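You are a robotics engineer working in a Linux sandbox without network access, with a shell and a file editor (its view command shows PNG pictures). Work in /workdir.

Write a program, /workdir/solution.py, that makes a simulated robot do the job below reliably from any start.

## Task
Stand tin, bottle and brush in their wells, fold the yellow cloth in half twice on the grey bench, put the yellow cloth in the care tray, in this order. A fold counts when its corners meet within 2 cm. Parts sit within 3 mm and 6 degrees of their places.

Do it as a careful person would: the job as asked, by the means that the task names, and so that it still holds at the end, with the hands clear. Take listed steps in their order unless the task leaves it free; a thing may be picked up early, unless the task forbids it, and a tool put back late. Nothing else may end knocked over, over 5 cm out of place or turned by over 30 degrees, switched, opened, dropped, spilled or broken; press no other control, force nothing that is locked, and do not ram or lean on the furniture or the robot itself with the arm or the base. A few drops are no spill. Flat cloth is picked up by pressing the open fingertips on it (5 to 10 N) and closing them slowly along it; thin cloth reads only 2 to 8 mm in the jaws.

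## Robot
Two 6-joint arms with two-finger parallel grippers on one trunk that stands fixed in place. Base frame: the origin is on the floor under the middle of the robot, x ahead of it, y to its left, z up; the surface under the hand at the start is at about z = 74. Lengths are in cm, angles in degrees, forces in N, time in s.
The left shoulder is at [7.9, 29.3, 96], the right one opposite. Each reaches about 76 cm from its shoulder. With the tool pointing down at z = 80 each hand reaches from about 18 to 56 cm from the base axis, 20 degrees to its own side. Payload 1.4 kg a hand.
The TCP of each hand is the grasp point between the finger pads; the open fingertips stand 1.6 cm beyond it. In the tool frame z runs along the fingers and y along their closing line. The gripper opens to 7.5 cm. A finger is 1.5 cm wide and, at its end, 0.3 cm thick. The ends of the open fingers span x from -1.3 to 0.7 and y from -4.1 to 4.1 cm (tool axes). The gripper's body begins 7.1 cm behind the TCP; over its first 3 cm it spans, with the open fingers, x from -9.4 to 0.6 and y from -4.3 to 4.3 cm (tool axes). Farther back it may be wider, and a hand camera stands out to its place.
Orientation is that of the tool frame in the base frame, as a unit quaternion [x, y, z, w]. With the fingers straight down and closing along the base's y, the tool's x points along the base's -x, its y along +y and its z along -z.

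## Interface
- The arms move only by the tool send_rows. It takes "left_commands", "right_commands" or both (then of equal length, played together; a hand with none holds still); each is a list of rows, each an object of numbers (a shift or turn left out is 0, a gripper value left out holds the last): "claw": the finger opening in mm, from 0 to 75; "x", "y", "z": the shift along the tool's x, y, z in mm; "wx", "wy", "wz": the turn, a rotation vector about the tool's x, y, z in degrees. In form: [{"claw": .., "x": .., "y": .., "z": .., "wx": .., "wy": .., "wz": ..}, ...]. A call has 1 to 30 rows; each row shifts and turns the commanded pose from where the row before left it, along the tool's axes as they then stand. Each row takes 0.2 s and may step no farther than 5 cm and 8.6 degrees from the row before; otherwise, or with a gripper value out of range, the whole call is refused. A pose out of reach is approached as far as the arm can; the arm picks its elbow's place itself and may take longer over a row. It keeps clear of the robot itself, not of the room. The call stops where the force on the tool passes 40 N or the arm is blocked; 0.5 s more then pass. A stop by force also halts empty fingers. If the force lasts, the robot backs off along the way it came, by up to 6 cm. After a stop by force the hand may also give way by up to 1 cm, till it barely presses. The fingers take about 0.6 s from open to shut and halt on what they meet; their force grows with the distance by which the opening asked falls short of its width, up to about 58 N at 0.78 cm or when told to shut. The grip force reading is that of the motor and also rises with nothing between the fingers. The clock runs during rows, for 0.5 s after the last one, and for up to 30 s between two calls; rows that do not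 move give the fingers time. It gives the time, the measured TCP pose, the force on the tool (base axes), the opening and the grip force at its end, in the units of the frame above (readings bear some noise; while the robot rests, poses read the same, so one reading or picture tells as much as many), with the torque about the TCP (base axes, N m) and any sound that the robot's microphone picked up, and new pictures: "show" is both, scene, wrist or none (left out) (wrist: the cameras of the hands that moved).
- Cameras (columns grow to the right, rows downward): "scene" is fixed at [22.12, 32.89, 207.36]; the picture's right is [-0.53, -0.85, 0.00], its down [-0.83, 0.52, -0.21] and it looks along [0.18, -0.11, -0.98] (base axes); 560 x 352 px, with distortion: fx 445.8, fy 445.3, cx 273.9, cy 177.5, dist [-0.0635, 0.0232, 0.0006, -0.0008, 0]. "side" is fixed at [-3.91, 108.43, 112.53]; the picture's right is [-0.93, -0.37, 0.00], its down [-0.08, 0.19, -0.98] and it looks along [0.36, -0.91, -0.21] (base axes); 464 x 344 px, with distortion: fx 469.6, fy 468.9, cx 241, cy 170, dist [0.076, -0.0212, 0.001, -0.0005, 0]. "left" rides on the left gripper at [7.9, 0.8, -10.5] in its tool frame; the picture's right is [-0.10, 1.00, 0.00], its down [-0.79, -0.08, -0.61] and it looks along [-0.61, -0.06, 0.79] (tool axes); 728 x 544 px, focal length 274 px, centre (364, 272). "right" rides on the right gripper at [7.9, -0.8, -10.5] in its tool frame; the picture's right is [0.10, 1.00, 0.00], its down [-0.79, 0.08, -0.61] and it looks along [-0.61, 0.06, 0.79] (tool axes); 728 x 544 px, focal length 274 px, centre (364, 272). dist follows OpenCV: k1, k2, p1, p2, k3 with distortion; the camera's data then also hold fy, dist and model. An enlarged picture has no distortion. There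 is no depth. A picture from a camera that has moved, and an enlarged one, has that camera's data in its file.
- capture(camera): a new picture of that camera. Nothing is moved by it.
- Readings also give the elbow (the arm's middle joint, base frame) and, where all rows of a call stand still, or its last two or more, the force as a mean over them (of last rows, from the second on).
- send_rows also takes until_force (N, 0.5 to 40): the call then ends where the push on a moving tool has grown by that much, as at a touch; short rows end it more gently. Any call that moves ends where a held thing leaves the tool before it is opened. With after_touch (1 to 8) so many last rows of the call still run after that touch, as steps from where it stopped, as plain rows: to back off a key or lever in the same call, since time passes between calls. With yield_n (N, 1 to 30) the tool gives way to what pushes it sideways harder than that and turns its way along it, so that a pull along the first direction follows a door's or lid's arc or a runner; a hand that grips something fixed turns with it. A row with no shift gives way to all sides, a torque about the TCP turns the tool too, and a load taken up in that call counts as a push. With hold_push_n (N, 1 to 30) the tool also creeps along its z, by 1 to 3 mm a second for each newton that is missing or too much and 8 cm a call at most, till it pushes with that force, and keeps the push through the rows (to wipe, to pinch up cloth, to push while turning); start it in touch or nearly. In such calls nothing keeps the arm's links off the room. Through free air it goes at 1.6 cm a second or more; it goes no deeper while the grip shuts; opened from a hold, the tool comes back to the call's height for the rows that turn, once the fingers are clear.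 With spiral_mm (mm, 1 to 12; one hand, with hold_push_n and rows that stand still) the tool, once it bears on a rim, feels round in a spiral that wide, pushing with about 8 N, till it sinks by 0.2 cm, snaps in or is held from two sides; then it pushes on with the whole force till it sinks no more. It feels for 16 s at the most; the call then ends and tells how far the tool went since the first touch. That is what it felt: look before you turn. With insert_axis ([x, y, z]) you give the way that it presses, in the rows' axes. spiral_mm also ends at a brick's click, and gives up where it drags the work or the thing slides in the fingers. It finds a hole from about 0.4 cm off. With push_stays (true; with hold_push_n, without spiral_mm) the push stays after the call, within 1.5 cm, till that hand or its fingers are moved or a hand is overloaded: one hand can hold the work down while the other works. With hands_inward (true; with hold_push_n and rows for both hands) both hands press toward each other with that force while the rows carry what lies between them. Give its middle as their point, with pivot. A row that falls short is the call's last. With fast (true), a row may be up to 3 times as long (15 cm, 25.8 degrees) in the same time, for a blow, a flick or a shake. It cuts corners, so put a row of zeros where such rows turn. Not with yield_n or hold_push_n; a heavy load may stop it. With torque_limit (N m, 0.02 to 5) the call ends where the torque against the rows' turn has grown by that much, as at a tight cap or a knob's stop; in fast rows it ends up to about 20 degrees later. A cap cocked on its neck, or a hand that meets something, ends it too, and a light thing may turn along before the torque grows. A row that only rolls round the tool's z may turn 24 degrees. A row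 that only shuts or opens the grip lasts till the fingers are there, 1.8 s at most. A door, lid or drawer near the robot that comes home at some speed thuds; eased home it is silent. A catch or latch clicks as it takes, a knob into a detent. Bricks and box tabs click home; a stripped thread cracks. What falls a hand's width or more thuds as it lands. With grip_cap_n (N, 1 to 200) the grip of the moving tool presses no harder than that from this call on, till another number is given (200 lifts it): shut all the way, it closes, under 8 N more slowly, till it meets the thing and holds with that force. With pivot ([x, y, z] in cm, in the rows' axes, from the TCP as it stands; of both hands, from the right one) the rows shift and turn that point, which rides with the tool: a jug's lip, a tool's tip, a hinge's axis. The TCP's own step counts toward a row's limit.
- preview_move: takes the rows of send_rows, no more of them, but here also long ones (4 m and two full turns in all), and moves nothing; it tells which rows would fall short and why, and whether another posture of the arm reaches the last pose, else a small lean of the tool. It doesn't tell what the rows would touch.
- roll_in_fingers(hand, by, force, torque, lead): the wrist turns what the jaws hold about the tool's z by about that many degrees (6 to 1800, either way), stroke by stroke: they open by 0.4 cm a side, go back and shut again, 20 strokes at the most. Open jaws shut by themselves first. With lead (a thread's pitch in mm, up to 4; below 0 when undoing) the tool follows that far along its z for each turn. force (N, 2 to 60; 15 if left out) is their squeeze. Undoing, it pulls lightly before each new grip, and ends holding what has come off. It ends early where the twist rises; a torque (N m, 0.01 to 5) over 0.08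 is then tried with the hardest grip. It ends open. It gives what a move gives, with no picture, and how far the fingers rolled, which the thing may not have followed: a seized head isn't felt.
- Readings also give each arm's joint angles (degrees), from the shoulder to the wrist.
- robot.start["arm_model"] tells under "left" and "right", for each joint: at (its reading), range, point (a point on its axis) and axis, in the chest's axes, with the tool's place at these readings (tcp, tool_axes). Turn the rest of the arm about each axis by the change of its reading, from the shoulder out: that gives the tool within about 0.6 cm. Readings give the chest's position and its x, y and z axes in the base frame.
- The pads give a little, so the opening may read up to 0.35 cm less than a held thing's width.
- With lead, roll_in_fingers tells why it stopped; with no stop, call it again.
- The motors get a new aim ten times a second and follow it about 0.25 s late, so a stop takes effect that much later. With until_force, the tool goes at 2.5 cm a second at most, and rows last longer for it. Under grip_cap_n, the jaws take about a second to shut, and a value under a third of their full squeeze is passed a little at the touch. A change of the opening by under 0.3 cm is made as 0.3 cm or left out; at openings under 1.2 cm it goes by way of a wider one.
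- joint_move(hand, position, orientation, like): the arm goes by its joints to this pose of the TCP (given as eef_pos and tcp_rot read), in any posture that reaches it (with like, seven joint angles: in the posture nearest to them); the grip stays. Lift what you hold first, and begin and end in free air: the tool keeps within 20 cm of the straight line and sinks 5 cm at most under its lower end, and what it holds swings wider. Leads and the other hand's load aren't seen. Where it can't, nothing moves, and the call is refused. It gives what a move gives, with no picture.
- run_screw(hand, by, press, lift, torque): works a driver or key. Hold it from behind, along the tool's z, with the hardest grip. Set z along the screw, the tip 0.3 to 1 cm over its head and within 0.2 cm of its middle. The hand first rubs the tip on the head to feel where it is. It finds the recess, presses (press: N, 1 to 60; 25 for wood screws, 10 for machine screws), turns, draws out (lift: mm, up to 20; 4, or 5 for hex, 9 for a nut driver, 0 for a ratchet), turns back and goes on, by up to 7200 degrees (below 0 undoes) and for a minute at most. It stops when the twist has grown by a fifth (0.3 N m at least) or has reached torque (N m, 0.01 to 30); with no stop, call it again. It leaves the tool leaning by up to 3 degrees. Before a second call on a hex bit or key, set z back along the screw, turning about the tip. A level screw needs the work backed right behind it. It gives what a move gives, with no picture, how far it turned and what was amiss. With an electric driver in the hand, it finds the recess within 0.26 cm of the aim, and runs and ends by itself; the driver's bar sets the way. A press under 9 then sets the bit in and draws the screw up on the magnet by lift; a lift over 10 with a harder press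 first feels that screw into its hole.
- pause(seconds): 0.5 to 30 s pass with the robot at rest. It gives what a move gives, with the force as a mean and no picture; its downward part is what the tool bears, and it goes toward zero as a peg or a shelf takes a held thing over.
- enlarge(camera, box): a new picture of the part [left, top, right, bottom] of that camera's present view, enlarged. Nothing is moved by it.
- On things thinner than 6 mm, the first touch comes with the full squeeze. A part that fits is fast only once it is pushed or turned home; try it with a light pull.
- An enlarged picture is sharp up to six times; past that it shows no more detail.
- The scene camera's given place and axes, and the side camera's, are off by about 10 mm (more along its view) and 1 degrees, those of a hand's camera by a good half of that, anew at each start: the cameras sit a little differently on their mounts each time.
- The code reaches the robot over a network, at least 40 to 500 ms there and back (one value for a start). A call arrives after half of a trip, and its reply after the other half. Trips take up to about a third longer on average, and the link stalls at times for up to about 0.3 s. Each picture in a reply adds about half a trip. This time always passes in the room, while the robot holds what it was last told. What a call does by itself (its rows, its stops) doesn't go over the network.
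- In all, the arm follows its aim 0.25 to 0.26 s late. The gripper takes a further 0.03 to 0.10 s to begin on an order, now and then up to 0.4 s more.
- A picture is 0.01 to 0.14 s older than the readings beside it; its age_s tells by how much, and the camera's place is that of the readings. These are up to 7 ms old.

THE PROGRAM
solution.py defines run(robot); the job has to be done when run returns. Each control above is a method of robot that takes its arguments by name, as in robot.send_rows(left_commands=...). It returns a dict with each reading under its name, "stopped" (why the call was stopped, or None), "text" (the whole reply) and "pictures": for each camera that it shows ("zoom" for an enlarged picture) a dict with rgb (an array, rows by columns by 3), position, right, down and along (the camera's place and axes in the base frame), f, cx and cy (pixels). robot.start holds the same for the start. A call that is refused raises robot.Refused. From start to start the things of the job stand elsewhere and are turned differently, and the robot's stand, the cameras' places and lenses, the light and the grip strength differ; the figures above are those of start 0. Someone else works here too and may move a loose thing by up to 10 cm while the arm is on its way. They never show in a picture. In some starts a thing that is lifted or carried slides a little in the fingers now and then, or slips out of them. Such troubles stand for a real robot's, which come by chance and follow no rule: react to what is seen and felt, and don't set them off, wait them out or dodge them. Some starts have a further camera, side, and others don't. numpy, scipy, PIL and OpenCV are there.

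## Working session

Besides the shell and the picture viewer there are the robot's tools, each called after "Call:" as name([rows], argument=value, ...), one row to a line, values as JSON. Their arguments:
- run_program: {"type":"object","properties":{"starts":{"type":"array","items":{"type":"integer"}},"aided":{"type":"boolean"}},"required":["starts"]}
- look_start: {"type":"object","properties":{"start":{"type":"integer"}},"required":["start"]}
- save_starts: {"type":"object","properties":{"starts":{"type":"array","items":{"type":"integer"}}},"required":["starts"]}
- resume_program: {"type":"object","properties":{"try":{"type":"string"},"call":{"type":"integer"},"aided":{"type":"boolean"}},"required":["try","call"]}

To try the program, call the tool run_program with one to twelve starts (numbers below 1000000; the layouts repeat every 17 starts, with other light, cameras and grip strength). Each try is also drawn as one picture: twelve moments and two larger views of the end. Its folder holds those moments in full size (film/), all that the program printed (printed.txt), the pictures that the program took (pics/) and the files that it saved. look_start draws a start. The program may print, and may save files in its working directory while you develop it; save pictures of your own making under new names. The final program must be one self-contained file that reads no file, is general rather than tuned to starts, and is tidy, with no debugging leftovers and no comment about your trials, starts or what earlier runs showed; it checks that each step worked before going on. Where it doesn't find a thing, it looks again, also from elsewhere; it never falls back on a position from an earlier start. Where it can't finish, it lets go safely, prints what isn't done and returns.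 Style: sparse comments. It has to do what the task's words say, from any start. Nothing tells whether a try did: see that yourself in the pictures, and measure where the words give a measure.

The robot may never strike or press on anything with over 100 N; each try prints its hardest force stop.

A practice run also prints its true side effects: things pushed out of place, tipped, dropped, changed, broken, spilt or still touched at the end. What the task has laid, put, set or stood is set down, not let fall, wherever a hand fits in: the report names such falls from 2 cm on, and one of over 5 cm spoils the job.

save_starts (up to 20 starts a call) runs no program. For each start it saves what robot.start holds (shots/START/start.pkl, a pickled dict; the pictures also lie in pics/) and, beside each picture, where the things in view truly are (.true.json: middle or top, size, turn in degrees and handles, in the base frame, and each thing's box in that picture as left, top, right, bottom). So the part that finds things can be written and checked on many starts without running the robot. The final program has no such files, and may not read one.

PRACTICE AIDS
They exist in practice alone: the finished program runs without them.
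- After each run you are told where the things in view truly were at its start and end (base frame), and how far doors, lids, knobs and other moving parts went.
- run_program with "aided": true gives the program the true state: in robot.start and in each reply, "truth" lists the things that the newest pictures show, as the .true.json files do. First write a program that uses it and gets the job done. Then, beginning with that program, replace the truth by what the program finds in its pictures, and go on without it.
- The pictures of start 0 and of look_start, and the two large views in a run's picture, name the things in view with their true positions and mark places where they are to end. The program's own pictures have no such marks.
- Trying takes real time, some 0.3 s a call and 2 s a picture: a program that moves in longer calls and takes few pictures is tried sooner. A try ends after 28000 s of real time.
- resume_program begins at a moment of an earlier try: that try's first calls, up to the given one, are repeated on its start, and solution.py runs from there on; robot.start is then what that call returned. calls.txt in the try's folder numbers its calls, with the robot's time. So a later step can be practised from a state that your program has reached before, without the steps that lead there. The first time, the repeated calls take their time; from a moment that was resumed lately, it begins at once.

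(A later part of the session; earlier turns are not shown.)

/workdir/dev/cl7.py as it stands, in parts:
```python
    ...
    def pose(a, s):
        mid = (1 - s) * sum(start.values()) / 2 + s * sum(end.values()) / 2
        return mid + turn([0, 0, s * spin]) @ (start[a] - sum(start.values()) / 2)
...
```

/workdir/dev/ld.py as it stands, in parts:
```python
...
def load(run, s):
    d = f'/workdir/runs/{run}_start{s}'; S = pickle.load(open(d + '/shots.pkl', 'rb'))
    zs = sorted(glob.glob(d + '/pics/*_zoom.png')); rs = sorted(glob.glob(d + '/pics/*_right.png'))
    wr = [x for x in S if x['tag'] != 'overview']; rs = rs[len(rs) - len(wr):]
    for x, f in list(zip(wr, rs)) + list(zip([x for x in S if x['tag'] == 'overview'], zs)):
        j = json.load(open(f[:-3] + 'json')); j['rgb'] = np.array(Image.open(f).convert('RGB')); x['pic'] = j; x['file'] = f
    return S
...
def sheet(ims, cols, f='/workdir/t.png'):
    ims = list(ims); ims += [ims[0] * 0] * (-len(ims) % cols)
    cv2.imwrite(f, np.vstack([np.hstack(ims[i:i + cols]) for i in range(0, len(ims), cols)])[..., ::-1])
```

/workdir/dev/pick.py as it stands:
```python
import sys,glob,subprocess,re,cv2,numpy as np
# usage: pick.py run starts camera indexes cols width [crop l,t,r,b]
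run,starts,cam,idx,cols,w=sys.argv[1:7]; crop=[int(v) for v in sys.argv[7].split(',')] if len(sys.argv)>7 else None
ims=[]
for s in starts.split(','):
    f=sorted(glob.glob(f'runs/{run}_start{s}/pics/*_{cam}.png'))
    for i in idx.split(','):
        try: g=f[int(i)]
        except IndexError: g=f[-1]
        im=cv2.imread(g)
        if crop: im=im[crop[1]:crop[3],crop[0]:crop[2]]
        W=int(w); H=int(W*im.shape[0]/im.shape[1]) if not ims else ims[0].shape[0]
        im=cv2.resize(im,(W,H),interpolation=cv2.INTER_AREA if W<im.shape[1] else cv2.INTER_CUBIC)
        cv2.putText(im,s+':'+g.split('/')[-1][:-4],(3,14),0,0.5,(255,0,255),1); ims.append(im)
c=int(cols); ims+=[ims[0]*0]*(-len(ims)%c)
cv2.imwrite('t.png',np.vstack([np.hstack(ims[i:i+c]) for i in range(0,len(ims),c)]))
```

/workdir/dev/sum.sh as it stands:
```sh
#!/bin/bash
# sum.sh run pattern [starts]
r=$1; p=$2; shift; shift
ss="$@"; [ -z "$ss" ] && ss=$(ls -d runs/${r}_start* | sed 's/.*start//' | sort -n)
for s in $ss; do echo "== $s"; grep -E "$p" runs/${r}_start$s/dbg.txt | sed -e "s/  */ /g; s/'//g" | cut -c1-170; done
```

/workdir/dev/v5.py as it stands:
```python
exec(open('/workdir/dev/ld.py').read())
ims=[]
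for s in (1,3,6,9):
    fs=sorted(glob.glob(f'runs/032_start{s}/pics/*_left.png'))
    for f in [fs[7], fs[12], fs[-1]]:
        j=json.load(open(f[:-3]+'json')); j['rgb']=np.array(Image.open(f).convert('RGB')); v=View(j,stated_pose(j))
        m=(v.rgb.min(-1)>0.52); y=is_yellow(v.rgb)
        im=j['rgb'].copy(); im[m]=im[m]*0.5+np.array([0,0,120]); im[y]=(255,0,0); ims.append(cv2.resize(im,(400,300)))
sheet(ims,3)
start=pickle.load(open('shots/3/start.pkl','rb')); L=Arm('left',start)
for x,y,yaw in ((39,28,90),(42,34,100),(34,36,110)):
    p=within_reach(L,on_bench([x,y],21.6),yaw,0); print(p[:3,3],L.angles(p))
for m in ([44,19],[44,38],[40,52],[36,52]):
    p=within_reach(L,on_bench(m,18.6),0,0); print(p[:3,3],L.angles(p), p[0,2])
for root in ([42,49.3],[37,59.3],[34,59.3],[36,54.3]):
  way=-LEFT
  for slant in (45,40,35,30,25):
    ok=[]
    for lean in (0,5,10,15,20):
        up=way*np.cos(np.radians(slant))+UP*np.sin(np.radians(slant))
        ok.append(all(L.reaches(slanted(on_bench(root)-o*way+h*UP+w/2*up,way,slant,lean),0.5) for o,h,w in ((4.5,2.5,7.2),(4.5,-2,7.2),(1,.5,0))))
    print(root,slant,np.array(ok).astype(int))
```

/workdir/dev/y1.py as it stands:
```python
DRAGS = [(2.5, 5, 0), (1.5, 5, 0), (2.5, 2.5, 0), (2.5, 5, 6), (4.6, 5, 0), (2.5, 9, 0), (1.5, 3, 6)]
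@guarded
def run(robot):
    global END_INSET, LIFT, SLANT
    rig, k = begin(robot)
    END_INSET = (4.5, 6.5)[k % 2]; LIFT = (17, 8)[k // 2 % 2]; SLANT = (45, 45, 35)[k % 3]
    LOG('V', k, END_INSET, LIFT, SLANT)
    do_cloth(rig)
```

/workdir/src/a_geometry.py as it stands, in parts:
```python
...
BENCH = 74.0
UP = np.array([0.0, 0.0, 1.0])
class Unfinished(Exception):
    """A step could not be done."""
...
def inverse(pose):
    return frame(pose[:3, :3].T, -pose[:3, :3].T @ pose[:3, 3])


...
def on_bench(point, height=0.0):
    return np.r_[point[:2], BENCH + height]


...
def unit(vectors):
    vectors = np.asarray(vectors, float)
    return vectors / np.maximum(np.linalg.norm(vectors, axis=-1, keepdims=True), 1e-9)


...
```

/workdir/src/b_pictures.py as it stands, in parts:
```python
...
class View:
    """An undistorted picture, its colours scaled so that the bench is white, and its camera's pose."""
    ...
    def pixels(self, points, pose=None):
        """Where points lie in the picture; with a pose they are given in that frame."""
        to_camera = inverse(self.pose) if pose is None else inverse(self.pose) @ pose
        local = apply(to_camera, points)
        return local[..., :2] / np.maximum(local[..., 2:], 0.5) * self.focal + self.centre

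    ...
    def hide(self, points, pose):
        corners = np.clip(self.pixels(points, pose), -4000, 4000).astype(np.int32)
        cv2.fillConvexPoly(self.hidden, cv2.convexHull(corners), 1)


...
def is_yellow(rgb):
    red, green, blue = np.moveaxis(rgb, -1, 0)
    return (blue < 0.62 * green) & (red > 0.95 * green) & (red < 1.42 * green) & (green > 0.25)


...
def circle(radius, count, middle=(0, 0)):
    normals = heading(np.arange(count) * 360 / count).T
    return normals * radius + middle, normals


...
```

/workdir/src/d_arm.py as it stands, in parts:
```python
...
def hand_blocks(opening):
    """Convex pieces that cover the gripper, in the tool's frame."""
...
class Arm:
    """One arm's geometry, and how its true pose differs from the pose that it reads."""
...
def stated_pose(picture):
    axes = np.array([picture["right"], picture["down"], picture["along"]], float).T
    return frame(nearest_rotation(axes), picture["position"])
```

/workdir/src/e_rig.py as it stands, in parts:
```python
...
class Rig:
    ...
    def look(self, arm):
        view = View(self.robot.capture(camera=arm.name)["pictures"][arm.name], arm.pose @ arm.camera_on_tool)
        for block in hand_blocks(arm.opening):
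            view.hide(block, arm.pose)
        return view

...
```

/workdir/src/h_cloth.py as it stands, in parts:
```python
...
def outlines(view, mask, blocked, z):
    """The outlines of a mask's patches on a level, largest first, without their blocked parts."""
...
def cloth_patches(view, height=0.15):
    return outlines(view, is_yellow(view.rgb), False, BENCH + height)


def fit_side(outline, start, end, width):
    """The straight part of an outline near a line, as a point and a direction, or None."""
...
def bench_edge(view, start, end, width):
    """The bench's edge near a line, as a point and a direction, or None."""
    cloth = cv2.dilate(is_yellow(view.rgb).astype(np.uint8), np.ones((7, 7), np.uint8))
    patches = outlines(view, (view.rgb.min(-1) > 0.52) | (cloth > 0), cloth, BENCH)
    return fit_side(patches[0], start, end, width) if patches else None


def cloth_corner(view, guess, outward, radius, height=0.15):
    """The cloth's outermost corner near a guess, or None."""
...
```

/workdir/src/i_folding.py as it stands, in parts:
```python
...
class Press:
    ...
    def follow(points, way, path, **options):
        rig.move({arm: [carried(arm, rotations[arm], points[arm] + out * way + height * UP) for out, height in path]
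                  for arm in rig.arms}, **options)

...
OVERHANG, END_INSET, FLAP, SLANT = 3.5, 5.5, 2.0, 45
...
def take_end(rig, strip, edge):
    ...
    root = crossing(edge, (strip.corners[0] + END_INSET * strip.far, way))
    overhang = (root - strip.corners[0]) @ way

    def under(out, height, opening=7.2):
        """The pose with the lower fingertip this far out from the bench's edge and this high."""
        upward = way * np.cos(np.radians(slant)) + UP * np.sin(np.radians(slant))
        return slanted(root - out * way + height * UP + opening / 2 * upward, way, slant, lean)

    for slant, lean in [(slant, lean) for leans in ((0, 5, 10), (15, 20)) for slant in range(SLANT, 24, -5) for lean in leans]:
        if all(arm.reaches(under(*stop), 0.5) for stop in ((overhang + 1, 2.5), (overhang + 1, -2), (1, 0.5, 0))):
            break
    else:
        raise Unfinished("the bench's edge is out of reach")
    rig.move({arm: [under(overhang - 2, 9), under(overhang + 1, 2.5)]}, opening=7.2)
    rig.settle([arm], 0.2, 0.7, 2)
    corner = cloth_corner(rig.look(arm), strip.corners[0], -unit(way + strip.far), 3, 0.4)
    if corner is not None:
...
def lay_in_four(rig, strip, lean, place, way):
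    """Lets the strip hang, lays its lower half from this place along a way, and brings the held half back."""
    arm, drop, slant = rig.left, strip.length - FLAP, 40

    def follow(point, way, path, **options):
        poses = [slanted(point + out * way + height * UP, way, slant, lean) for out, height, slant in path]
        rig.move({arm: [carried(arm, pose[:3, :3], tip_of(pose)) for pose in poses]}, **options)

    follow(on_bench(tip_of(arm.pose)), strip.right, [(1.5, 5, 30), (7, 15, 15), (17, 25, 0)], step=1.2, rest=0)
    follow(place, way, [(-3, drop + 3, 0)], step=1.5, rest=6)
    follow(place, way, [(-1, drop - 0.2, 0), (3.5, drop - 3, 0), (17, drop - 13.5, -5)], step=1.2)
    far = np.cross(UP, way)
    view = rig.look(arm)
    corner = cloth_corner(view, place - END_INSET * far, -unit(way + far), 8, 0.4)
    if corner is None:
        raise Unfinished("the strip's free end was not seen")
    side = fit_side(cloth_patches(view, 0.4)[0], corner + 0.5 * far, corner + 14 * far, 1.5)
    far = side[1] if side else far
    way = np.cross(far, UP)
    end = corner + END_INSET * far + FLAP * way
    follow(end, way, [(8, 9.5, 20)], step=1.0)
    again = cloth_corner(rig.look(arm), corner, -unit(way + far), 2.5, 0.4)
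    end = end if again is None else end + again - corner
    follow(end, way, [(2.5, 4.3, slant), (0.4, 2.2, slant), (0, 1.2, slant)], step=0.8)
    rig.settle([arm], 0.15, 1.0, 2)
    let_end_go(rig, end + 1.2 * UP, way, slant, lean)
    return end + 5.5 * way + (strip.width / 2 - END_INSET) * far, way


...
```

View /workdir/t.png

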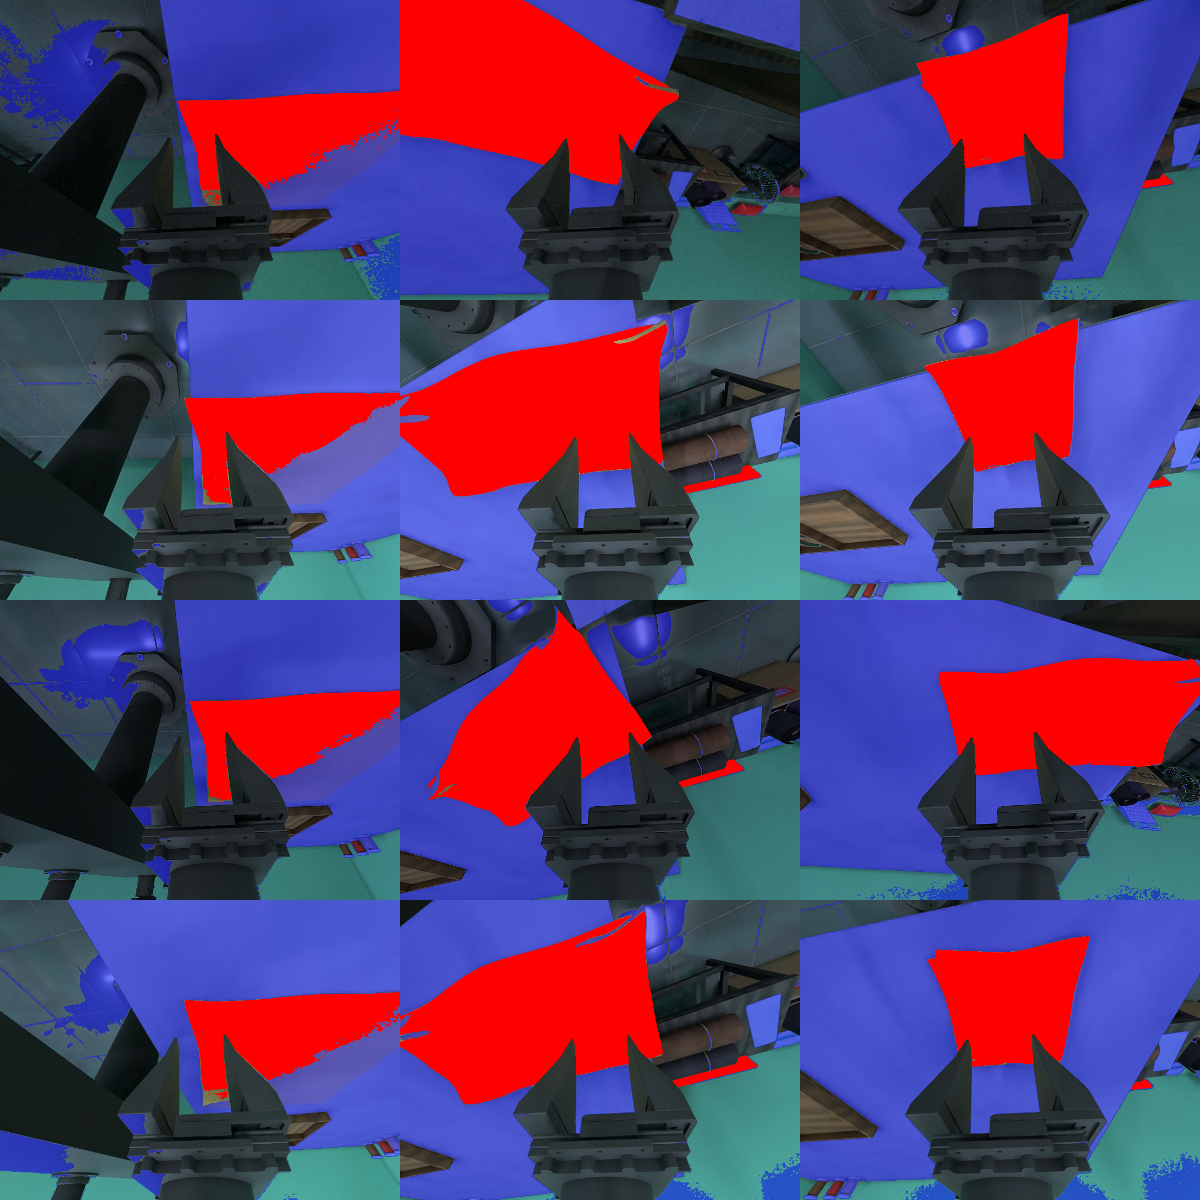

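```bash
cd /workdir; python3 - <<'E'
import re
p='src/b_pictures.py'; s=open(p).read()
s=s.replace("return (blue < 0.62 * green) & (red > 0.95 * green) & (red < 1.42 * green) & (green > 0.25)",
"return (blue < 0.76 * green) & (red > 0.95 * green) & (green - blue > 1.7 * (red - green)) & (green > 0.25)")
open(p,'w').write(s)
p='src/i_folding.py'; s=open(p).read()
s=s.replace("for slant, lean in [(slant, lean) for leans in ((0, 5, 10), (15, 20)) for slant in range(SLANT, 24, -5) for lean in leans]:",
"for slant, lean in [(slant, lean) for slant in range(SLANT, 24, -5) for lean in range(0, 26, 5)]:")
a=s.index("    follow(place, way, [(-1, drop - 0.2, 0), (3.5"); b=s.index("    follow(end, way, [(2.5, 4.3, slant)")
s=s[:a]+'''    follow(place, way, [(-1, drop - 0.2, 0), (3.5, drop - 3, 0)], step=1.2, rest=0)
    far, end, seen = np.cross(UP, way), place + FLAP * way, False
    for stop, radius in (((15, drop - 13.5, 0), 8), ((8, 9.5, 15), 5), ((4, 6, 30), 3)):
        follow(end, way, [stop], step=1.0)
        view = rig.look(arm)
        corner = cloth_corner(view, end - END_INSET * far - FLAP * way, -unit(way + far), radius, 0.4)
        if corner is not None:
            side = fit_side(cloth_patches(view, 0.4)[0], corner + 0.5 * far, corner + 14 * far, 1.5)
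            far = side[1] if side and radius > 3 else far
            way, seen = np.cross(far, UP), True
            end = corner + END_INSET * far + FLAP * way
    if not seen:
        raise Unfinished("the strip's free end was not seen")
'''+s[b:]
s=s.replace("[(2.5, 4.3, slant), (0.4, 2.2, slant), (0, 1.2, slant)]","[(2, 4, slant), (0.4, 2.2, slant), (0, 1.2, slant)]")
s=s.replace("    for slant, lean in [(slant, lean) for slant","    for slant, lean in [(slant, lean) for slant")
open(p,'w').write(s)
E
sed -i 's/SLANT = (45, 45, 35)\[k % 3\]/SLANT = (40, 35, 30)[k % 3]/' dev/y1.py
python3 dev/v5.py >/dev/null; dev/build.sh dev/dbg.py dev/c1.py dev/y1.py; python3 -c "import solution"
```

```text
(no output)
```

Call:
run_program(starts=[1,3,4,6,9,14], aided=true)

```text
start 1: the program ran to its end; ended at 178 s after 142 calls; force stops 0; side effects: none; picture: runs/033_start1/film.png
truly, at the start (base frame, cm): green wax tin middle [38.7, -9.0, 75.2], turned -86.0 degrees; wooden polishing brush middle [40.3, -30.0, 75.4], turned 2.0 degrees; leather cream bottle middle [38.3, -39.3, 77.4], turned -66.0 degrees; yellow cloth middle [53.2, 15.3, 74.1], its own corners [[37.3, 30.7, 74.1], [37.8, 0.5, 74.1], [68.2, 0.4, 74.1], [67.6, 30.7, 74.1]], 100% lying open; grey bench top [73.7, -9.7, 74.0], turned -90.0 degrees; care tray top [57.5, -17.0, 74.6], turned -90.0 degrees; wooden care tray middle [57.5, -24.2, 75.2], turned -90.0 degrees
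truly, at the end (base frame, cm): green wax tin middle [38.7, -9.0, 75.2], turned -86.0 degrees; wooden polishing brush middle [40.3, -30.0, 75.4], turned 2.0 degrees; leather cream bottle middle [38.3, -39.3, 77.4], turned -66.0 degrees; yellow cloth middle [49.5, 13.3, 74.1], its own corners [[64.4, 28.7, 75.3], [64.3, -0.9, 75.4], [34.8, -1.8, 74.1], [34.9, 28.5, 74.1]], 100% lying open; grey bench top [73.7, -9.7, 74.0], turned -90.0 degrees; care tray top [57.5, -17.0, 74.6], turned -90.0 degrees; wooden care tray middle [57.5, -24.2, 75.2], turned -90.0 degrees; rolled leather strap middle [55.0, 20.3, 48.1], turned -90.0 degrees

start 3: the program ran to its end; ended at 362 s after 236 calls; force stops 0; side effects: ck cloth on the floor; picture: runs/033_start3/film.png
truly, at the start (base frame, cm): green wax tin middle [37.1, -15.5, 75.2], turned -101.0 degrees; wooden polishing brush middle [39.1, -28.6, 75.4], turned -126.0 degrees; leather cream bottle middle [42.6, -36.1, 77.4], turned -73.0 degrees; yellow cloth middle [54.0, 18.8, 74.1], its own corners [[37.0, 33.1, 74.1], [39.7, 2.9, 74.1], [70.0, 5.0, 74.1], [67.3, 35.2, 74.1]], 100% lying open; grey bench top [73.7, -9.7, 74.0], turned -90.0 degrees; care tray top [57.5, -17.0, 74.6], turned -90.0 degrees; wooden care tray middle [57.5, -24.2, 75.2], turned -90.0 degrees
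truly, at the end (base frame, cm): green wax tin middle [37.1, -15.5, 75.2], turned -101.0 degrees; wooden polishing brush middle [39.1, -28.6, 75.4], turned -126.0 degrees; leather cream bottle middle [42.6, -36.1, 77.4], turned -73.0 degrees; yellow cloth middle [32.6, 38.5, 1.5], its own corners [[30.1, 27.3, 2.2], [29.6, 52.8, 0.8], [32.4, 52.7, 0.1], [39.6, 27.6, 0.1]], 30% lying open; grey bench top [73.7, -9.7, 74.0], turned -90.0 degrees; care tray top [57.5, -17.0, 74.6], turned -90.0 degrees; glue brush middle [14.2, 70.6, 76.3], turned -170.0 degrees; white charger middle [27.7, 81.8, 86.6], turned -90.0 degrees; wooden care tray middle [57.5, -24.2, 75.2], turned -90.0 degrees

start 4: the program ran to its end; ended at 350 s after 222 calls; force stops 0; side effects: ck cloth on the floor; picture: runs/033_start4/film.png
truly, at the start (base frame, cm): green wax tin middle [39.8, -11.7, 75.2], turned -80.0 degrees; wooden polishing brush middle [40.3, -25.4, 75.4], turned -136.0 degrees; leather cream bottle middle [42.4, -36.7, 77.4], turned -73.0 degrees; yellow cloth middle [53.2, 19.4, 74.1], its own corners [[37.5, 35.1, 74.1], [37.6, 4.8, 74.1], [67.9, 4.3, 74.1], [67.9, 34.5, 74.1]], 100% lying open; grey bench top [73.7, -9.7, 74.0], turned -90.0 degrees; care tray top [57.5, -17.0, 74.6], turned -90.0 degrees; wooden care tray middle [57.5, -24.2, 75.2], turned -90.0 degrees
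truly, at the end (base frame, cm): green wax tin middle [39.8, -11.7, 75.2], turned -80.0 degrees; wooden polishing brush middle [40.3, -25.4, 75.4], turned -136.0 degrees; leather cream bottle middle [42.4, -36.7, 77.4], turned -73.0 degrees; yellow cloth middle [29.9, 34.0, 1.5], its own corners [[19.3, 30.0, 0.5], [33.0, 43.3, 0.3], [33.1, 45.8, 0.1], [19.7, 27.4, 0.3]], 31% lying open; grey bench top [73.7, -9.7, 74.0], turned -90.0 degrees; care tray top [57.5, -17.0, 74.6], turned -90.0 degrees; glue brush middle [14.2, 70.6, 76.3], turned -170.0 degrees; wooden care tray middle [57.5, -24.2, 75.2], turned -90.0 degrees; white charger middle [27.7, 81.8, 86.6], turned -90.0 degrees

start 6: the program ran to its end; ended at 570 s after 371 calls; force stops 0; side effects: none; picture: runs/033_start6/film.png
truly, at the start (base frame, cm): green wax tin middle [35.3, -5.2, 75.2], turned -113.0 degrees; wooden polishing brush middle [34.1, -18.5, 75.4], turned -114.0 degrees; leather cream bottle middle [36.0, -28.0, 77.4], turned -86.0 degrees; yellow cloth middle [53.0, 25.0, 74.1], its own corners [[33.6, 35.8, 74.1], [42.0, 6.7, 74.1], [71.3, 14.5, 74.1], [63.0, 43.6, 74.1]], 100% lying open; grey bench top [68.8, 0.3, 74.0], turned -90.0 degrees; care tray top [52.5, -7.0, 74.6], turned -90.0 degrees; wooden care tray middle [52.5, -14.2, 75.2], turned -90.0 degrees
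truly, at the end (base frame, cm): green wax tin middle [35.3, -5.2, 75.2], turned -113.0 degrees; wooden polishing brush middle [34.1, -18.5, 75.4], turned -114.0 degrees; leather cream bottle middle [36.0, -28.0, 77.4], turned -86.0 degrees; yellow cloth middle [34.2, 48.9, 74.2], its own corners [[27.4, 62.0, 71.7], [26.9, 34.5, 74.1], [28.5, 34.3, 74.2], [28.6, 63.2, 73.6]], 48% lying open; grey bench top [68.8, 0.3, 74.0], turned -90.0 degrees; care tray top [52.5, -7.0, 74.6], turned -90.0 degrees; rolled leather strap middle [50.0, 30.3, 48.1], turned -90.0 degrees

start 9: the program ran to its end; ended at 378 s after 235 calls; force stops 0; side effects: none; picture: runs/033_start9/film.png
truly, at the start (base frame, cm): green wax tin middle [27.8, -16.7, 75.2], turned -108.0 degrees; wooden polishing brush middle [30.3, -30.4, 75.4], turned 147.0 degrees; leather cream bottle middle [28.3, -40.7, 77.4], turned -88.0 degrees; yellow cloth middle [46.8, 11.5, 74.1], its own corners [[34.3, 29.8, 74.1], [28.7, 0.1, 74.1], [58.5, -6.1, 74.1], [64.0, 23.6, 74.1]], 100% lying open; grey bench top [63.7, -14.7, 74.0], turned -90.0 degrees; care tray top [47.5, -22.0, 74.6], turned -90.0 degrees; wooden care tray middle [47.5, -29.2, 75.2], turned -90.0 degrees
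truly, at the end (base frame, cm): green wax tin middle [27.8, -16.7, 75.2], turned -108.0 degrees; wooden polishing brush middle [30.3, -30.4, 75.4], turned 147.0 degrees; leather cream bottle middle [28.3, -40.7, 77.4], turned -88.0 degrees; yellow cloth middle [29.4, 35.5, 73.8], its own corners [[22.4, 47.2, 69.9], [23.3, 21.0, 74.4], [22.8, 20.7, 74.1], [22.5, 45.9, 69.7]], 47% lying open; grey bench top [63.7, -14.7, 74.0], turned -90.0 degrees; care tray top [47.5, -22.0, 74.6], turned -90.0 degrees; wooden care tray middle [47.5, -29.2, 75.2], turned -90.0 degrees

start 14: the program ran to its end; ended at 802 s after 456 calls; force stops 0; side effects: none; picture: runs/033_start14/film.png
truly, at the start (base frame, cm): green wax tin middle [34.4, -5.9, 75.2], turned -117.0 degrees; wooden polishing brush middle [36.1, -17.8, 75.4], turned -19.0 degrees; leather cream bottle middle [37.7, -32.2, 77.4], turned -96.0 degrees; yellow cloth middle [48.2, 19.6, 74.1], its own corners [[31.8, 34.5, 74.1], [33.3, 4.3, 74.1], [63.7, 5.2, 74.1], [62.1, 35.5, 74.1]], 100% lying open; grey bench top [68.7, -4.7, 74.0], turned -90.0 degrees; care tray top [52.5, -12.0, 74.6], turned -90.0 degrees; wooden care tray middle [52.5, -19.2, 75.2], turned -90.0 degrees
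truly, at the end (base frame, cm): green wax tin middle [34.4, -5.9, 75.2], turned -117.0 degrees; wooden polishing brush middle [36.1, -17.8, 75.4], turned -19.0 degrees; leather cream bottle middle [37.7, -32.2, 77.4], turned -96.0 degrees; yellow cloth middle [37.0, 44.7, 74.0], its own corners [[29.7, 55.9, 69.4], [29.5, 30.6, 74.1], [30.7, 30.4, 74.2], [30.8, 57.7, 70.4]], 45% lying open; grey bench top [68.7, -4.7, 74.0], turned -90.0 degrees; care tray top [52.5, -12.0, 74.6], turned -90.0 degrees; white charger middle [22.7, 86.8, 86.6], turned -90.0 degrees; wooden care tray middle [52.5, -19.2, 75.2], turned -90.0 degrees
```

```bash
cd /workdir; dev/sum.sh 033 '^[A-Z]' | cut -c1-150
```

```text
== 1
V 1 6.5 17 35
FIND_BENCH [-0.9, 0.7]
FIND_CLOTH ([1.4, -0.1, 0.3, 0.3], [29.6, 29.6])
FIND_CLOTH ([1.5, 0.0, 0.3, 0.4], [29.7, 29.6])
CLOTH_CORNER [(0, [0.5, -0.0], [0.1])]
CLOTH_CORNER [(1, [0.1, 0.1], [0.1])]
TAKE_CORNERS (True, 0.23, 0.23, [[-0.5, 2.2, 3.9], [-0.4, -2.0, 3.5]])
CLOTH_CORNER [(3, [0.6, -0.0], [0.1])]
CLOTH_CORNER None
LAY_IN_TWO (False, ([29.5, 0.1, 1.2], [29.5, 0.8, 1.3]))
FIND_CLOTH ([-29.8, -0.8, -29.6, -1.8], [29.8, 29.4])
CLOTH_CORNER [(3, [0.4, 0.0], [0.1])]
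CLOTH_CORNER None
TAKE_CORNERS (False, 4.42, 4.42, [[28.5, 2.9, 1.3], [28.4, -0.6, 1.4]])
FIND_CLOTH ([-29.8, -0.8, -29.5, -1.8], [29.7, 29.4])
CLOTH_CORNER [(3, [0.4, -0.1], [0.1])]
CLOTH_CORNER None
TAKE_CORNERS (False, 4.42, 4.42, [[28.6, 3.0, 1.3], [28.4, -0.6, 1.4]])
FIND_CLOTH ([-29.8, -0.8, -29.6, -1.8], [29.8, 29.4])
CLOTH_CORNER [(3, [0.3, -0.0], [0.1])]
CLOTH_CORNER None
TAKE_CORNERS (False, 4.42, 4.42, [[28.6, 2.9, 1.3], [28.4, -0.6, 1.4]])
UNFINISHED the cloth could not be folded once
== 3
V 3 6.5 8 40
FIND_BENCH [-0.9, 0.7]
FIND_CLOTH ([1.9, -0.3, 0.6, 0.6], [29.2, 29.3])
FIND_CLOTH ([1.9, -0.3, 0.5, 0.6], [29.3, 29.7])
CLOTH_CORNER [(0, [0.3, 0.1], [0.1])]
CLOTH_CORNER [(1, [0.1, 0.4], [0.1])]
TAKE_CORNERS (True, 0.28, 0.22, [[-0.4, 2.0, 3.8], [-0.9, -2.3, 3.7]])
CLOTH_CORNER [(3, [0.4, 0.0], [0.1])]
CLOTH_CORNER [(2, [0.1, 1.9], [0.1])]
LAY_IN_TWO (True, ([-0.4, 0.1, 0.3], [0.5, 0.8, 0.6]))
DRAG (hop 4.6 F 5 W 0, 9.0 0.34, dir -93)
DRAG (hop 2.5 F 9 W 0, 9.0 0.31, dir -95)
DRAG (hop 1.5 F 3 W 6, 9.0 0.22, dir -96)
DRAG (hop 2.5 F 5 W 0, 9.0 0.41, dir -95)
DRAG (hop 1.5 F 5 W 0, 9.0 0.49, dir -96)
DRAG (hop 2.5 F 2.5 W 0, 9.0 0.82, dir 98)
UNFINISHED the cloth was not seen lying as it should
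== 4
V 4 4.5 17 35
FIND_BENCH [-2.8, -0.4]
FIND_CLOTH ([1.2, 0.4, 0.0, 0.6], [29.9, 29.8])
FIND_CLOTH ([1.2, 0.4, 0.0, 0.5], [29.9, 29.7])
CLOTH_CORNER [(0, [-0.2, -0.5], [0.1])]
CLOTH_CORNER [(1, [0.2, 0.3], [0.1])]
TAKE_CORNERS (True, 0.28, 0.26, [[0.2, 2.6, 3.9], [-0.5, -2.4, 3.5]])
CLOTH_CORNER [(3, [-0.1, -0.5], [0.1])]
CLOTH_CORNER [(2, [0.7, 0.1], [-0.3])]
LAY_IN_TWO (True, ([-0.3, -0.6, 0.3], [1.3, 0.1, 0.7]))
DRAG (hop 2.5 F 9 W 0, 9.0 0.50, dir -92)
DRAG (hop 1.5 F 3 W 6, 9.0 0.42, dir -91)
DRAG (hop 2.5 F 5 W 0, 9.0 0.48, dir -94)
DRAG (hop 1.5 F 5 W 0, 9.0 0.67, dir -98)
DRAG (hop 2.5 F 2.5 W 0, 9.0 0.49, dir 51)
UNFINISHED the cloth was not seen lying as it should
== 6
V 6 4.5 8 40
FIND_BENCH [-0.9, 0.2]
FIND_CLOTH ([1.5, 0.1, 0.2, 0.4], [29.5, 29.5])
FIND_CLOTH ([1.2, -0.2, 0.1, 0.4], [29.4, 29.4])
CLOTH_CORNER [(0, [0.0, -0.1], [0.1])]
CLOTH_CORNER [(1, [0.0, 0.3], [0.1])]
TAKE_CORNERS (True, 0.2, 0.2, [[-0.1, 2.4, 4.1], [-0.8, -2.1, 3.0]])
CLOTH_CORNER [(3, [0.2, -0.2], [0.1])]
CLOTH_CORNER None
LAY_IN_TWO (False, ([29.1, -0.9, 1.4], [29.4, -0.3, 1.3]))
FIND_CLOTH ([-29.5, 0.1, -29.5, -0.7], [29.7, 29.2])
CLOTH_CORNER [(3, [-0.1, -0.0], [0.1])]
CLOTH_CORNER [(2, [0.1, 0.2], [0.1])]
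TAKE_CORNERS (True, 0.34, 0.27, [[23.7, 4.2, 1.3], [25.7, -0.3, 1.4]])
CLOTH_CORNER [(0, [0.4, -0.4], [0.1])]
CLOTH_CORNER [(1, [-1.8, 0.7], [0.1])]
LAY_IN_TWO (True, ([-3.5, 1.2, -0.5], [0.9, 0.6, -1.0]))
DRAG (hop 2.5 F 5 W 0, 9.0 0.41, dir -91)
DRAG (hop 1.5 F 5 W 0, 9.0 0.43, dir -90)
DRAG (hop 2.5 F 2.5 W 0, 9.0 0.33, dir -88)
DRAG (hop 2.5 F 5 W 6, 9.0 0.26, dir -88)
DRAG (hop 4.6 F 5 W 0, 9.0 0.22, dir -87)
DRAG (hop 2.5 F 9 W 0, 9.0 0.24, dir -85)
DRAG (hop 1.5 F 3 W 6, 8.9 0.20, dir -88)
DRAG (hop 2.5 F 5 W 0, 6.7 0.32, dir -91)
DRAG (hop 1.5 F 5 W 0, 4.2 0.34, dir -91)
DRAG (hop 2.5 F 2.5 W 0, 2.6 0.47, dir -91)
DRAG (hop 2.5 F 5 W 6, 1.3 0.19, dir -91)
DRAG (hop 4.6 F 5 W 0, 1.0 0.00, dir -91)
DRAG (hop 2.5 F 9 W 0, 1.1 0.00, dir -91)
DRAG (hop 1.5 F 3 W 6, 1.0 0.16, dir -91)
UNFINISHED the cloth could not be brought to the benchs edge
== 9
V 9 6.5 17 40
FIND_BENCH [-2.4, 0.5]
FIND_CLOTH ([1.0, 0.0, 0.5, 0.6], [29.6, 29.6])
FIND_CLOTH ([0.6, 0.2, 0.6, 0.7], [29.6, 29.5])
CLOTH_CORNER [(0, [-0.3, 0.1], [0.1])]
CLOTH_CORNER [(1, [0.3, 0.1], [0.1])]
TAKE_CORNERS (True, 0.27, 0.29, [[0.3, 2.1, 4.1], [-0.7, -2.1, 3.8]])
CLOTH_CORNER [(3, [-0.0, 0.1], [0.1])]
CLOTH_CORNER [(2, [0.3, 0.2], [0.1])]
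LAY_IN_TWO (True, ([0.1, -0.2, 0.2], [0.5, 0.2, 0.3]))
DRAG (hop 2.5 F 5 W 6, 9.0 0.34, dir -90)
DRAG (hop 4.6 F 5 W 0, 9.0 0.43, dir -89)
DRAG (hop 2.5 F 9 W 0, 9.0 0.41, dir -87)
DRAG (hop 1.5 F 3 W 6, 8.2 0.54, dir -87)
DRAG (hop 2.5 F 5 W 0, 2.3 0.50, dir -87)
DRAG (hop 1.5 F 5 W 0, 1.7 0.32, dir -87)
DRAG (hop 2.5 F 2.5 W 0, 1.4 0.25, dir -87)
DRAG (hop 2.5 F 5 W 6, 1.7 -0.10, dir -87)
UNFINISHED the cloth was not seen lying as it should
== 14
V 14 4.5 8 30
FIND_BENCH [-0.8, 0.6]
FIND_CLOTH ([1.5, 0.1, 0.2, 0.5], [29.6, 29.6])
FIND_CLOTH ([1.5, 0.2, 0.3, 0.6], [29.6, 29.6])
CLOTH_CORNER [(0, [0.0, 0.2], [0.1])]
CLOTH_CORNER [(1, [0.3, 0.2], [0.1])]
TAKE_CORNERS (True, 0.22, 0.25, [[-0.2, 1.8, 3.9], [-0.3, -2.3, 3.4]])
CLOTH_CORNER [(3, [0.3, 0.2], [0.1])]
CLOTH_CORNER None
LAY_IN_TWO (False, ([29.3, -0.9, 1.4], [29.6, -0.3, 1.0]))
FIND_CLOTH ([-29.6, 0.4, -29.8, -0.5], [29.8, 29.3])
CLOTH_CORNER [(3, [-0.0, 0.2], [0.1])]
CLOTH_CORNER [(2, [0.1, 0.3], [0.1])]
TAKE_CORNERS (True, 0.28, 0.22, [[25.8, 1.4, 1.5], [25.7, -2.9, 1.1]])
CLOTH_CORNER [(0, [0.7, 0.0], [0.1])]
CLOTH_CORNER None
LAY_IN_TWO (False, ([-29.2, 0.7, -1.3], [-29.1, 0.7, -1.3]))
FIND_CLOTH ([0.8, 0.1, 0.3, 0.4], [29.5, 30.0])
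CLOTH_CORNER [(0, [0.1, 0.3], [0.1])]
CLOTH_CORNER [(1, [0.2, 0.2], [0.1])]
TAKE_CORNERS (True, 0.22, 0.22, [[-0.2, 2.1, 4.0], [-0.5, -2.2, 3.6]])
CLOTH_CORNER [(3, [-1.0, 0.2], [0.1])]
CLOTH_CORNER None
LAY_IN_TWO (False, ([26.6, -0.6, 1.4], [29.1, -0.7, 1.3]))
FIND_CLOTH ([-28.3, 0.4, -29.3, -0.3], [29.9, 28.6])
CLOTH_CORNER [(3, [-1.1, -0.2], [0.1])]
CLOTH_CORNER [(2, [0.2, 0.2], [0.1])]
TAKE_CORNERS (True, 0.87, 0.22, [[24.4, 2.5, 1.6], [25.3, -2.6, 1.4]])
CLOTH_CORNER [(0, [0.7, -0.1], [0.1])]
CLOTH_CORNER [(1, [-0.7, 0.7], [0.2])]
LAY_IN_TWO (True, ([-2.0, 0.1, -0.5], [-1.2, 0.3, -0.1]))
DRAG (hop 1.5 F 5 W 0, 9.0 0.43, dir -93)
DRAG (hop 2.5 F 2.5 W 0, 9.0 -0.10, dir -94)
DRAG (hop 2.5 F 5 W 6, 9.0 0.40, dir -95)
DRAG (hop 4.6 F 5 W 0, 9.0 0.39, dir -95)
DRAG (hop 2.5 F 9 W 0, 9.0 0.38, dir -99)
DRAG (hop 1.5 F 3 W 6, 9.0 0.19, dir -97)
DRAG (hop 2.5 F 5 W 0, 9.0 0.27, dir -95)
DRAG (hop 1.5 F 5 W 0, 8.8 0.26, dir -94)
DRAG (hop 2.5 F 2.5 W 0, 5.7 0.19, dir -93)
DRAG (hop 2.5 F 5 W 6, 4.3 0.36, dir -93)
DRAG (hop 4.6 F 5 W 0, 2.4 0.50, dir -92)
DRAG (hop 2.5 F 9 W 0, 1.4 0.02, dir -92)
DRAG (hop 1.5 F 3 W 6, 1.5 0.15, dir -92)
DRAG (hop 2.5 F 5 W 0, 1.6 -0.18, dir -90)
UNFINISHED the cloth could not be brought to the benchs edge
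```

```bash
cd /workdir; python3 dev/pick.py 033 4,9 left -9,-8,-7,-6,-5,-4 6 280; cp t.png t3.png;  python3 dev/pick.py 033 4,9 zoom -6,-5,-4,-3,-2,-1 6 280; python3 -c "
import cv2,numpy as np
cv2.imwrite('t2.png',np.vstack([cv2.imread('t3.png'),cv2.imread('t.png')]))"; python3 dev/pick.py 033 1,6,14 right 8,9,10 3 500; grep -c . runs/033_start14/dbg.txt; grep -o "real=[0-9.]*" runs/033_start14/dbg.txt | cut -d= -f2 | paste -sd+ | bc;  grep -o "real=[0-9.]*" runs/033_start1/dbg.txt | cut -d= -f2 | paste -sd+ | bc
```

```text
514bash: bc: command not found
bash: bc: command not found
```

View /workdir/t2.png

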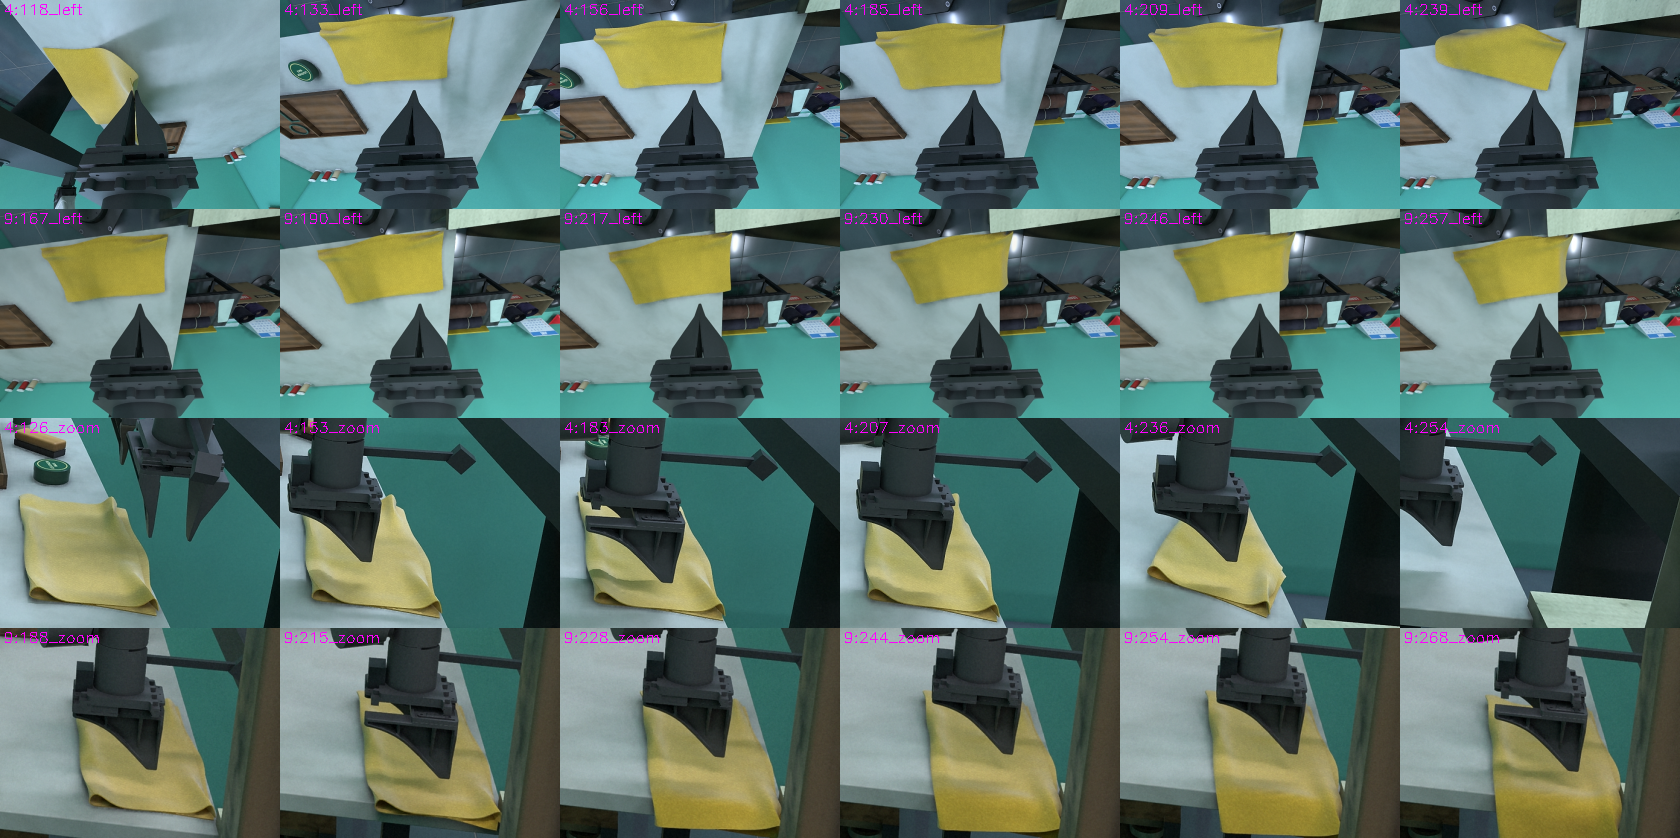

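View /workdir/t.png

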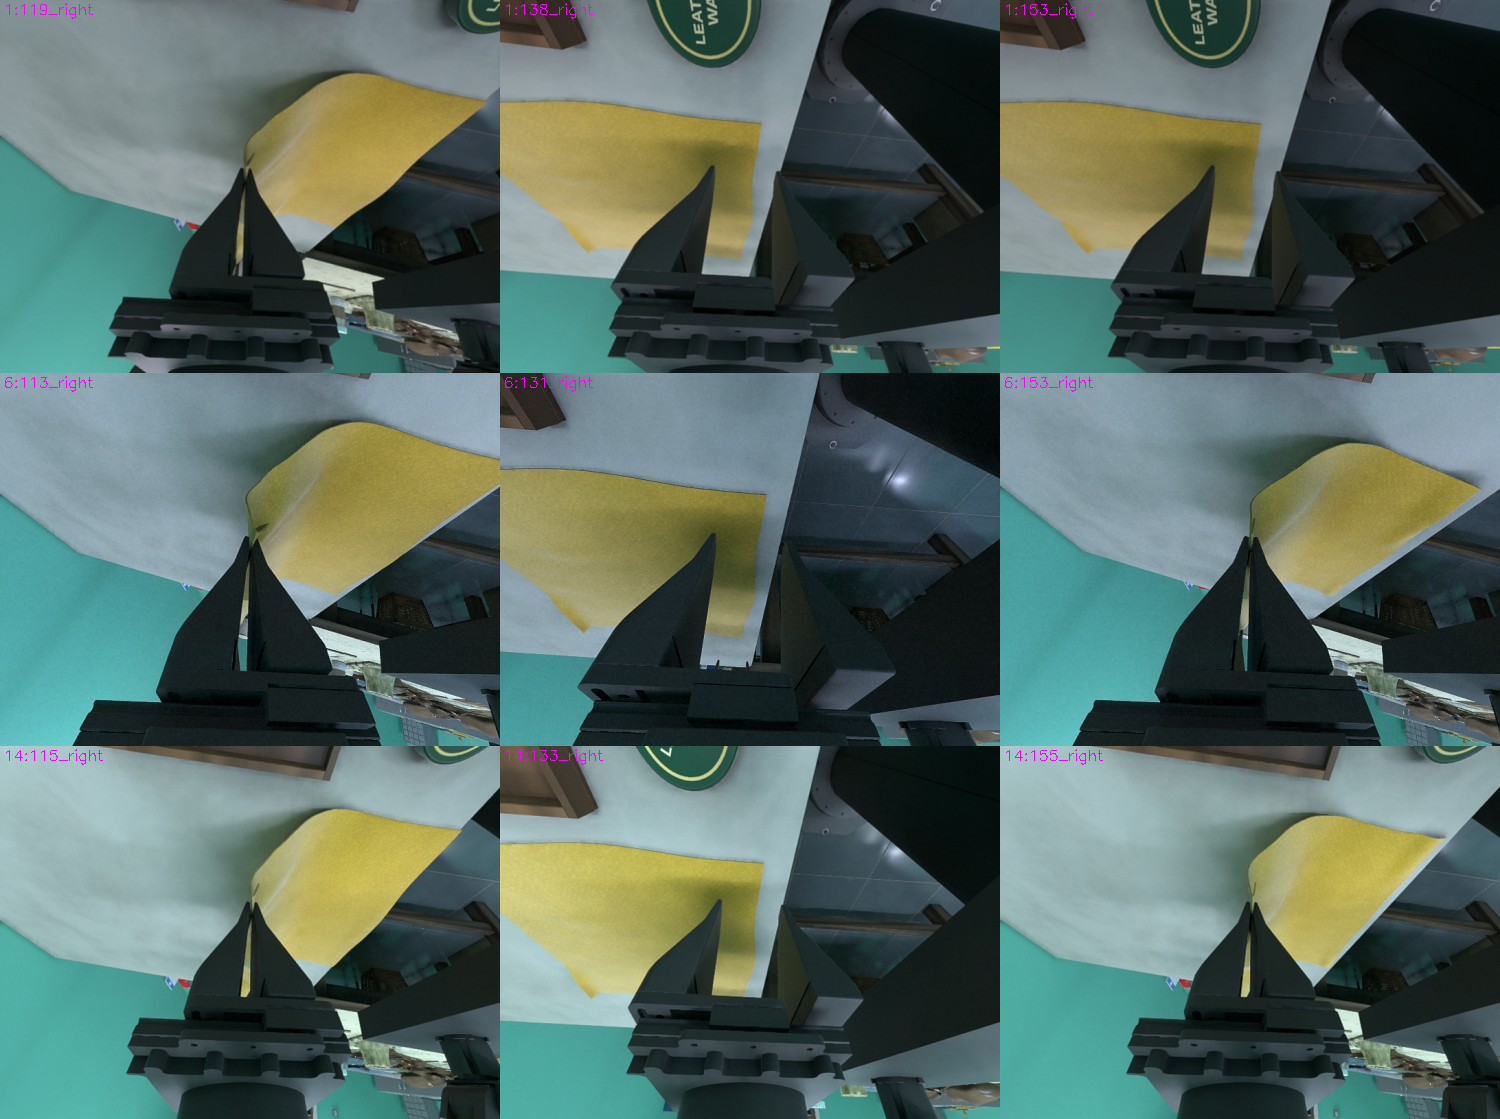

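```bash
cd /workdir; cat > dev/v6.py <<'E'
exec(open('/workdir/dev/ld.py').read())
start=pickle.load(open('shots/3/start.pkl','rb'))
def vw(f,arm,w):
    j=json.load(open(f[:-3]+'json')); j['rgb']=np.array(Image.open(f).convert('RGB')); v=View(j,stated_pose(j))
    A=Arm(arm,start)
    for b in hand_blocks(w): v.hide(b,v.pose@inverse(A.mount))
    return v,j['rgb'].copy()
ims=[]
v,im=vw('runs/033_start1/pics/138_right.png','right',4.4)
im[is_yellow(v.rgb)]//=2; im[v.hidden>0]=(im[v.hidden>0]//2+[60,0,60])
for p in cloth_patches(v):
    for u in v.pixels(p+0.15*UP): cv2.circle(im,tuple(map(int,u)),1,(255,0,0),-1)
ims.append(im); print(v.rgb[200,500], v.rgb[250,480],v.rgb[300,500], v.rgb[170,300])
for s in (4,9,1):
    f=sorted(glob.glob(f'runs/033_start{s}/pics/*_left.png'))[7]; v,im=vw(f,'left',0)
    cloth = cv2.dilate(is_yellow(v.rgb).astype(np.uint8), np.ones((7, 7), np.uint8))
    p = outlines(v, (v.rgb.min(-1) > 0.52) | (cloth > 0), cloth, BENCH)[0]
    for u in v.pixels(p): cv2.circle(im,tuple(map(int,u)),1,(255,0,0),-1)
    print(s,f,bench_edge(v,on_bench([26, 12]), on_bench([26, 44]), 16)); ims.append(im)
sheet([cv2.resize(i,(600,448)) for i in ims],2)
E
python3 dev/v6.py; for s in 1 14; do grep -o "real=[0-9.]*" runs/033_start$s/dbg.txt | cut -d= -f2 | awk '{s+=$1} END{print s, NR}'; done; grep -E "capture|enlarge" runs/033_start14/dbg.txt | grep -o "real=[0-9.]*" | cut -d= -f2 | awk '{s+=$1} END{print s, NR}'
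```

```text
[0.34 0.39 0.44] [0.17 0.23 0.24] [0.1  0.17 0.16] [0.91 0.92 0.91]
4 runs/033_start4/pics/054_left.png (array([31.57, 28.  , 74.  ]), array([-0.03,  1.  ,  0.  ]))
9 runs/033_start9/pics/054_left.png (array([22.04, 28.  , 74.  ]), array([0.01, 1.  , 0.  ]))
1 runs/033_start1/pics/051_left.png None
292.2 142
1935 456
128.2 71
```

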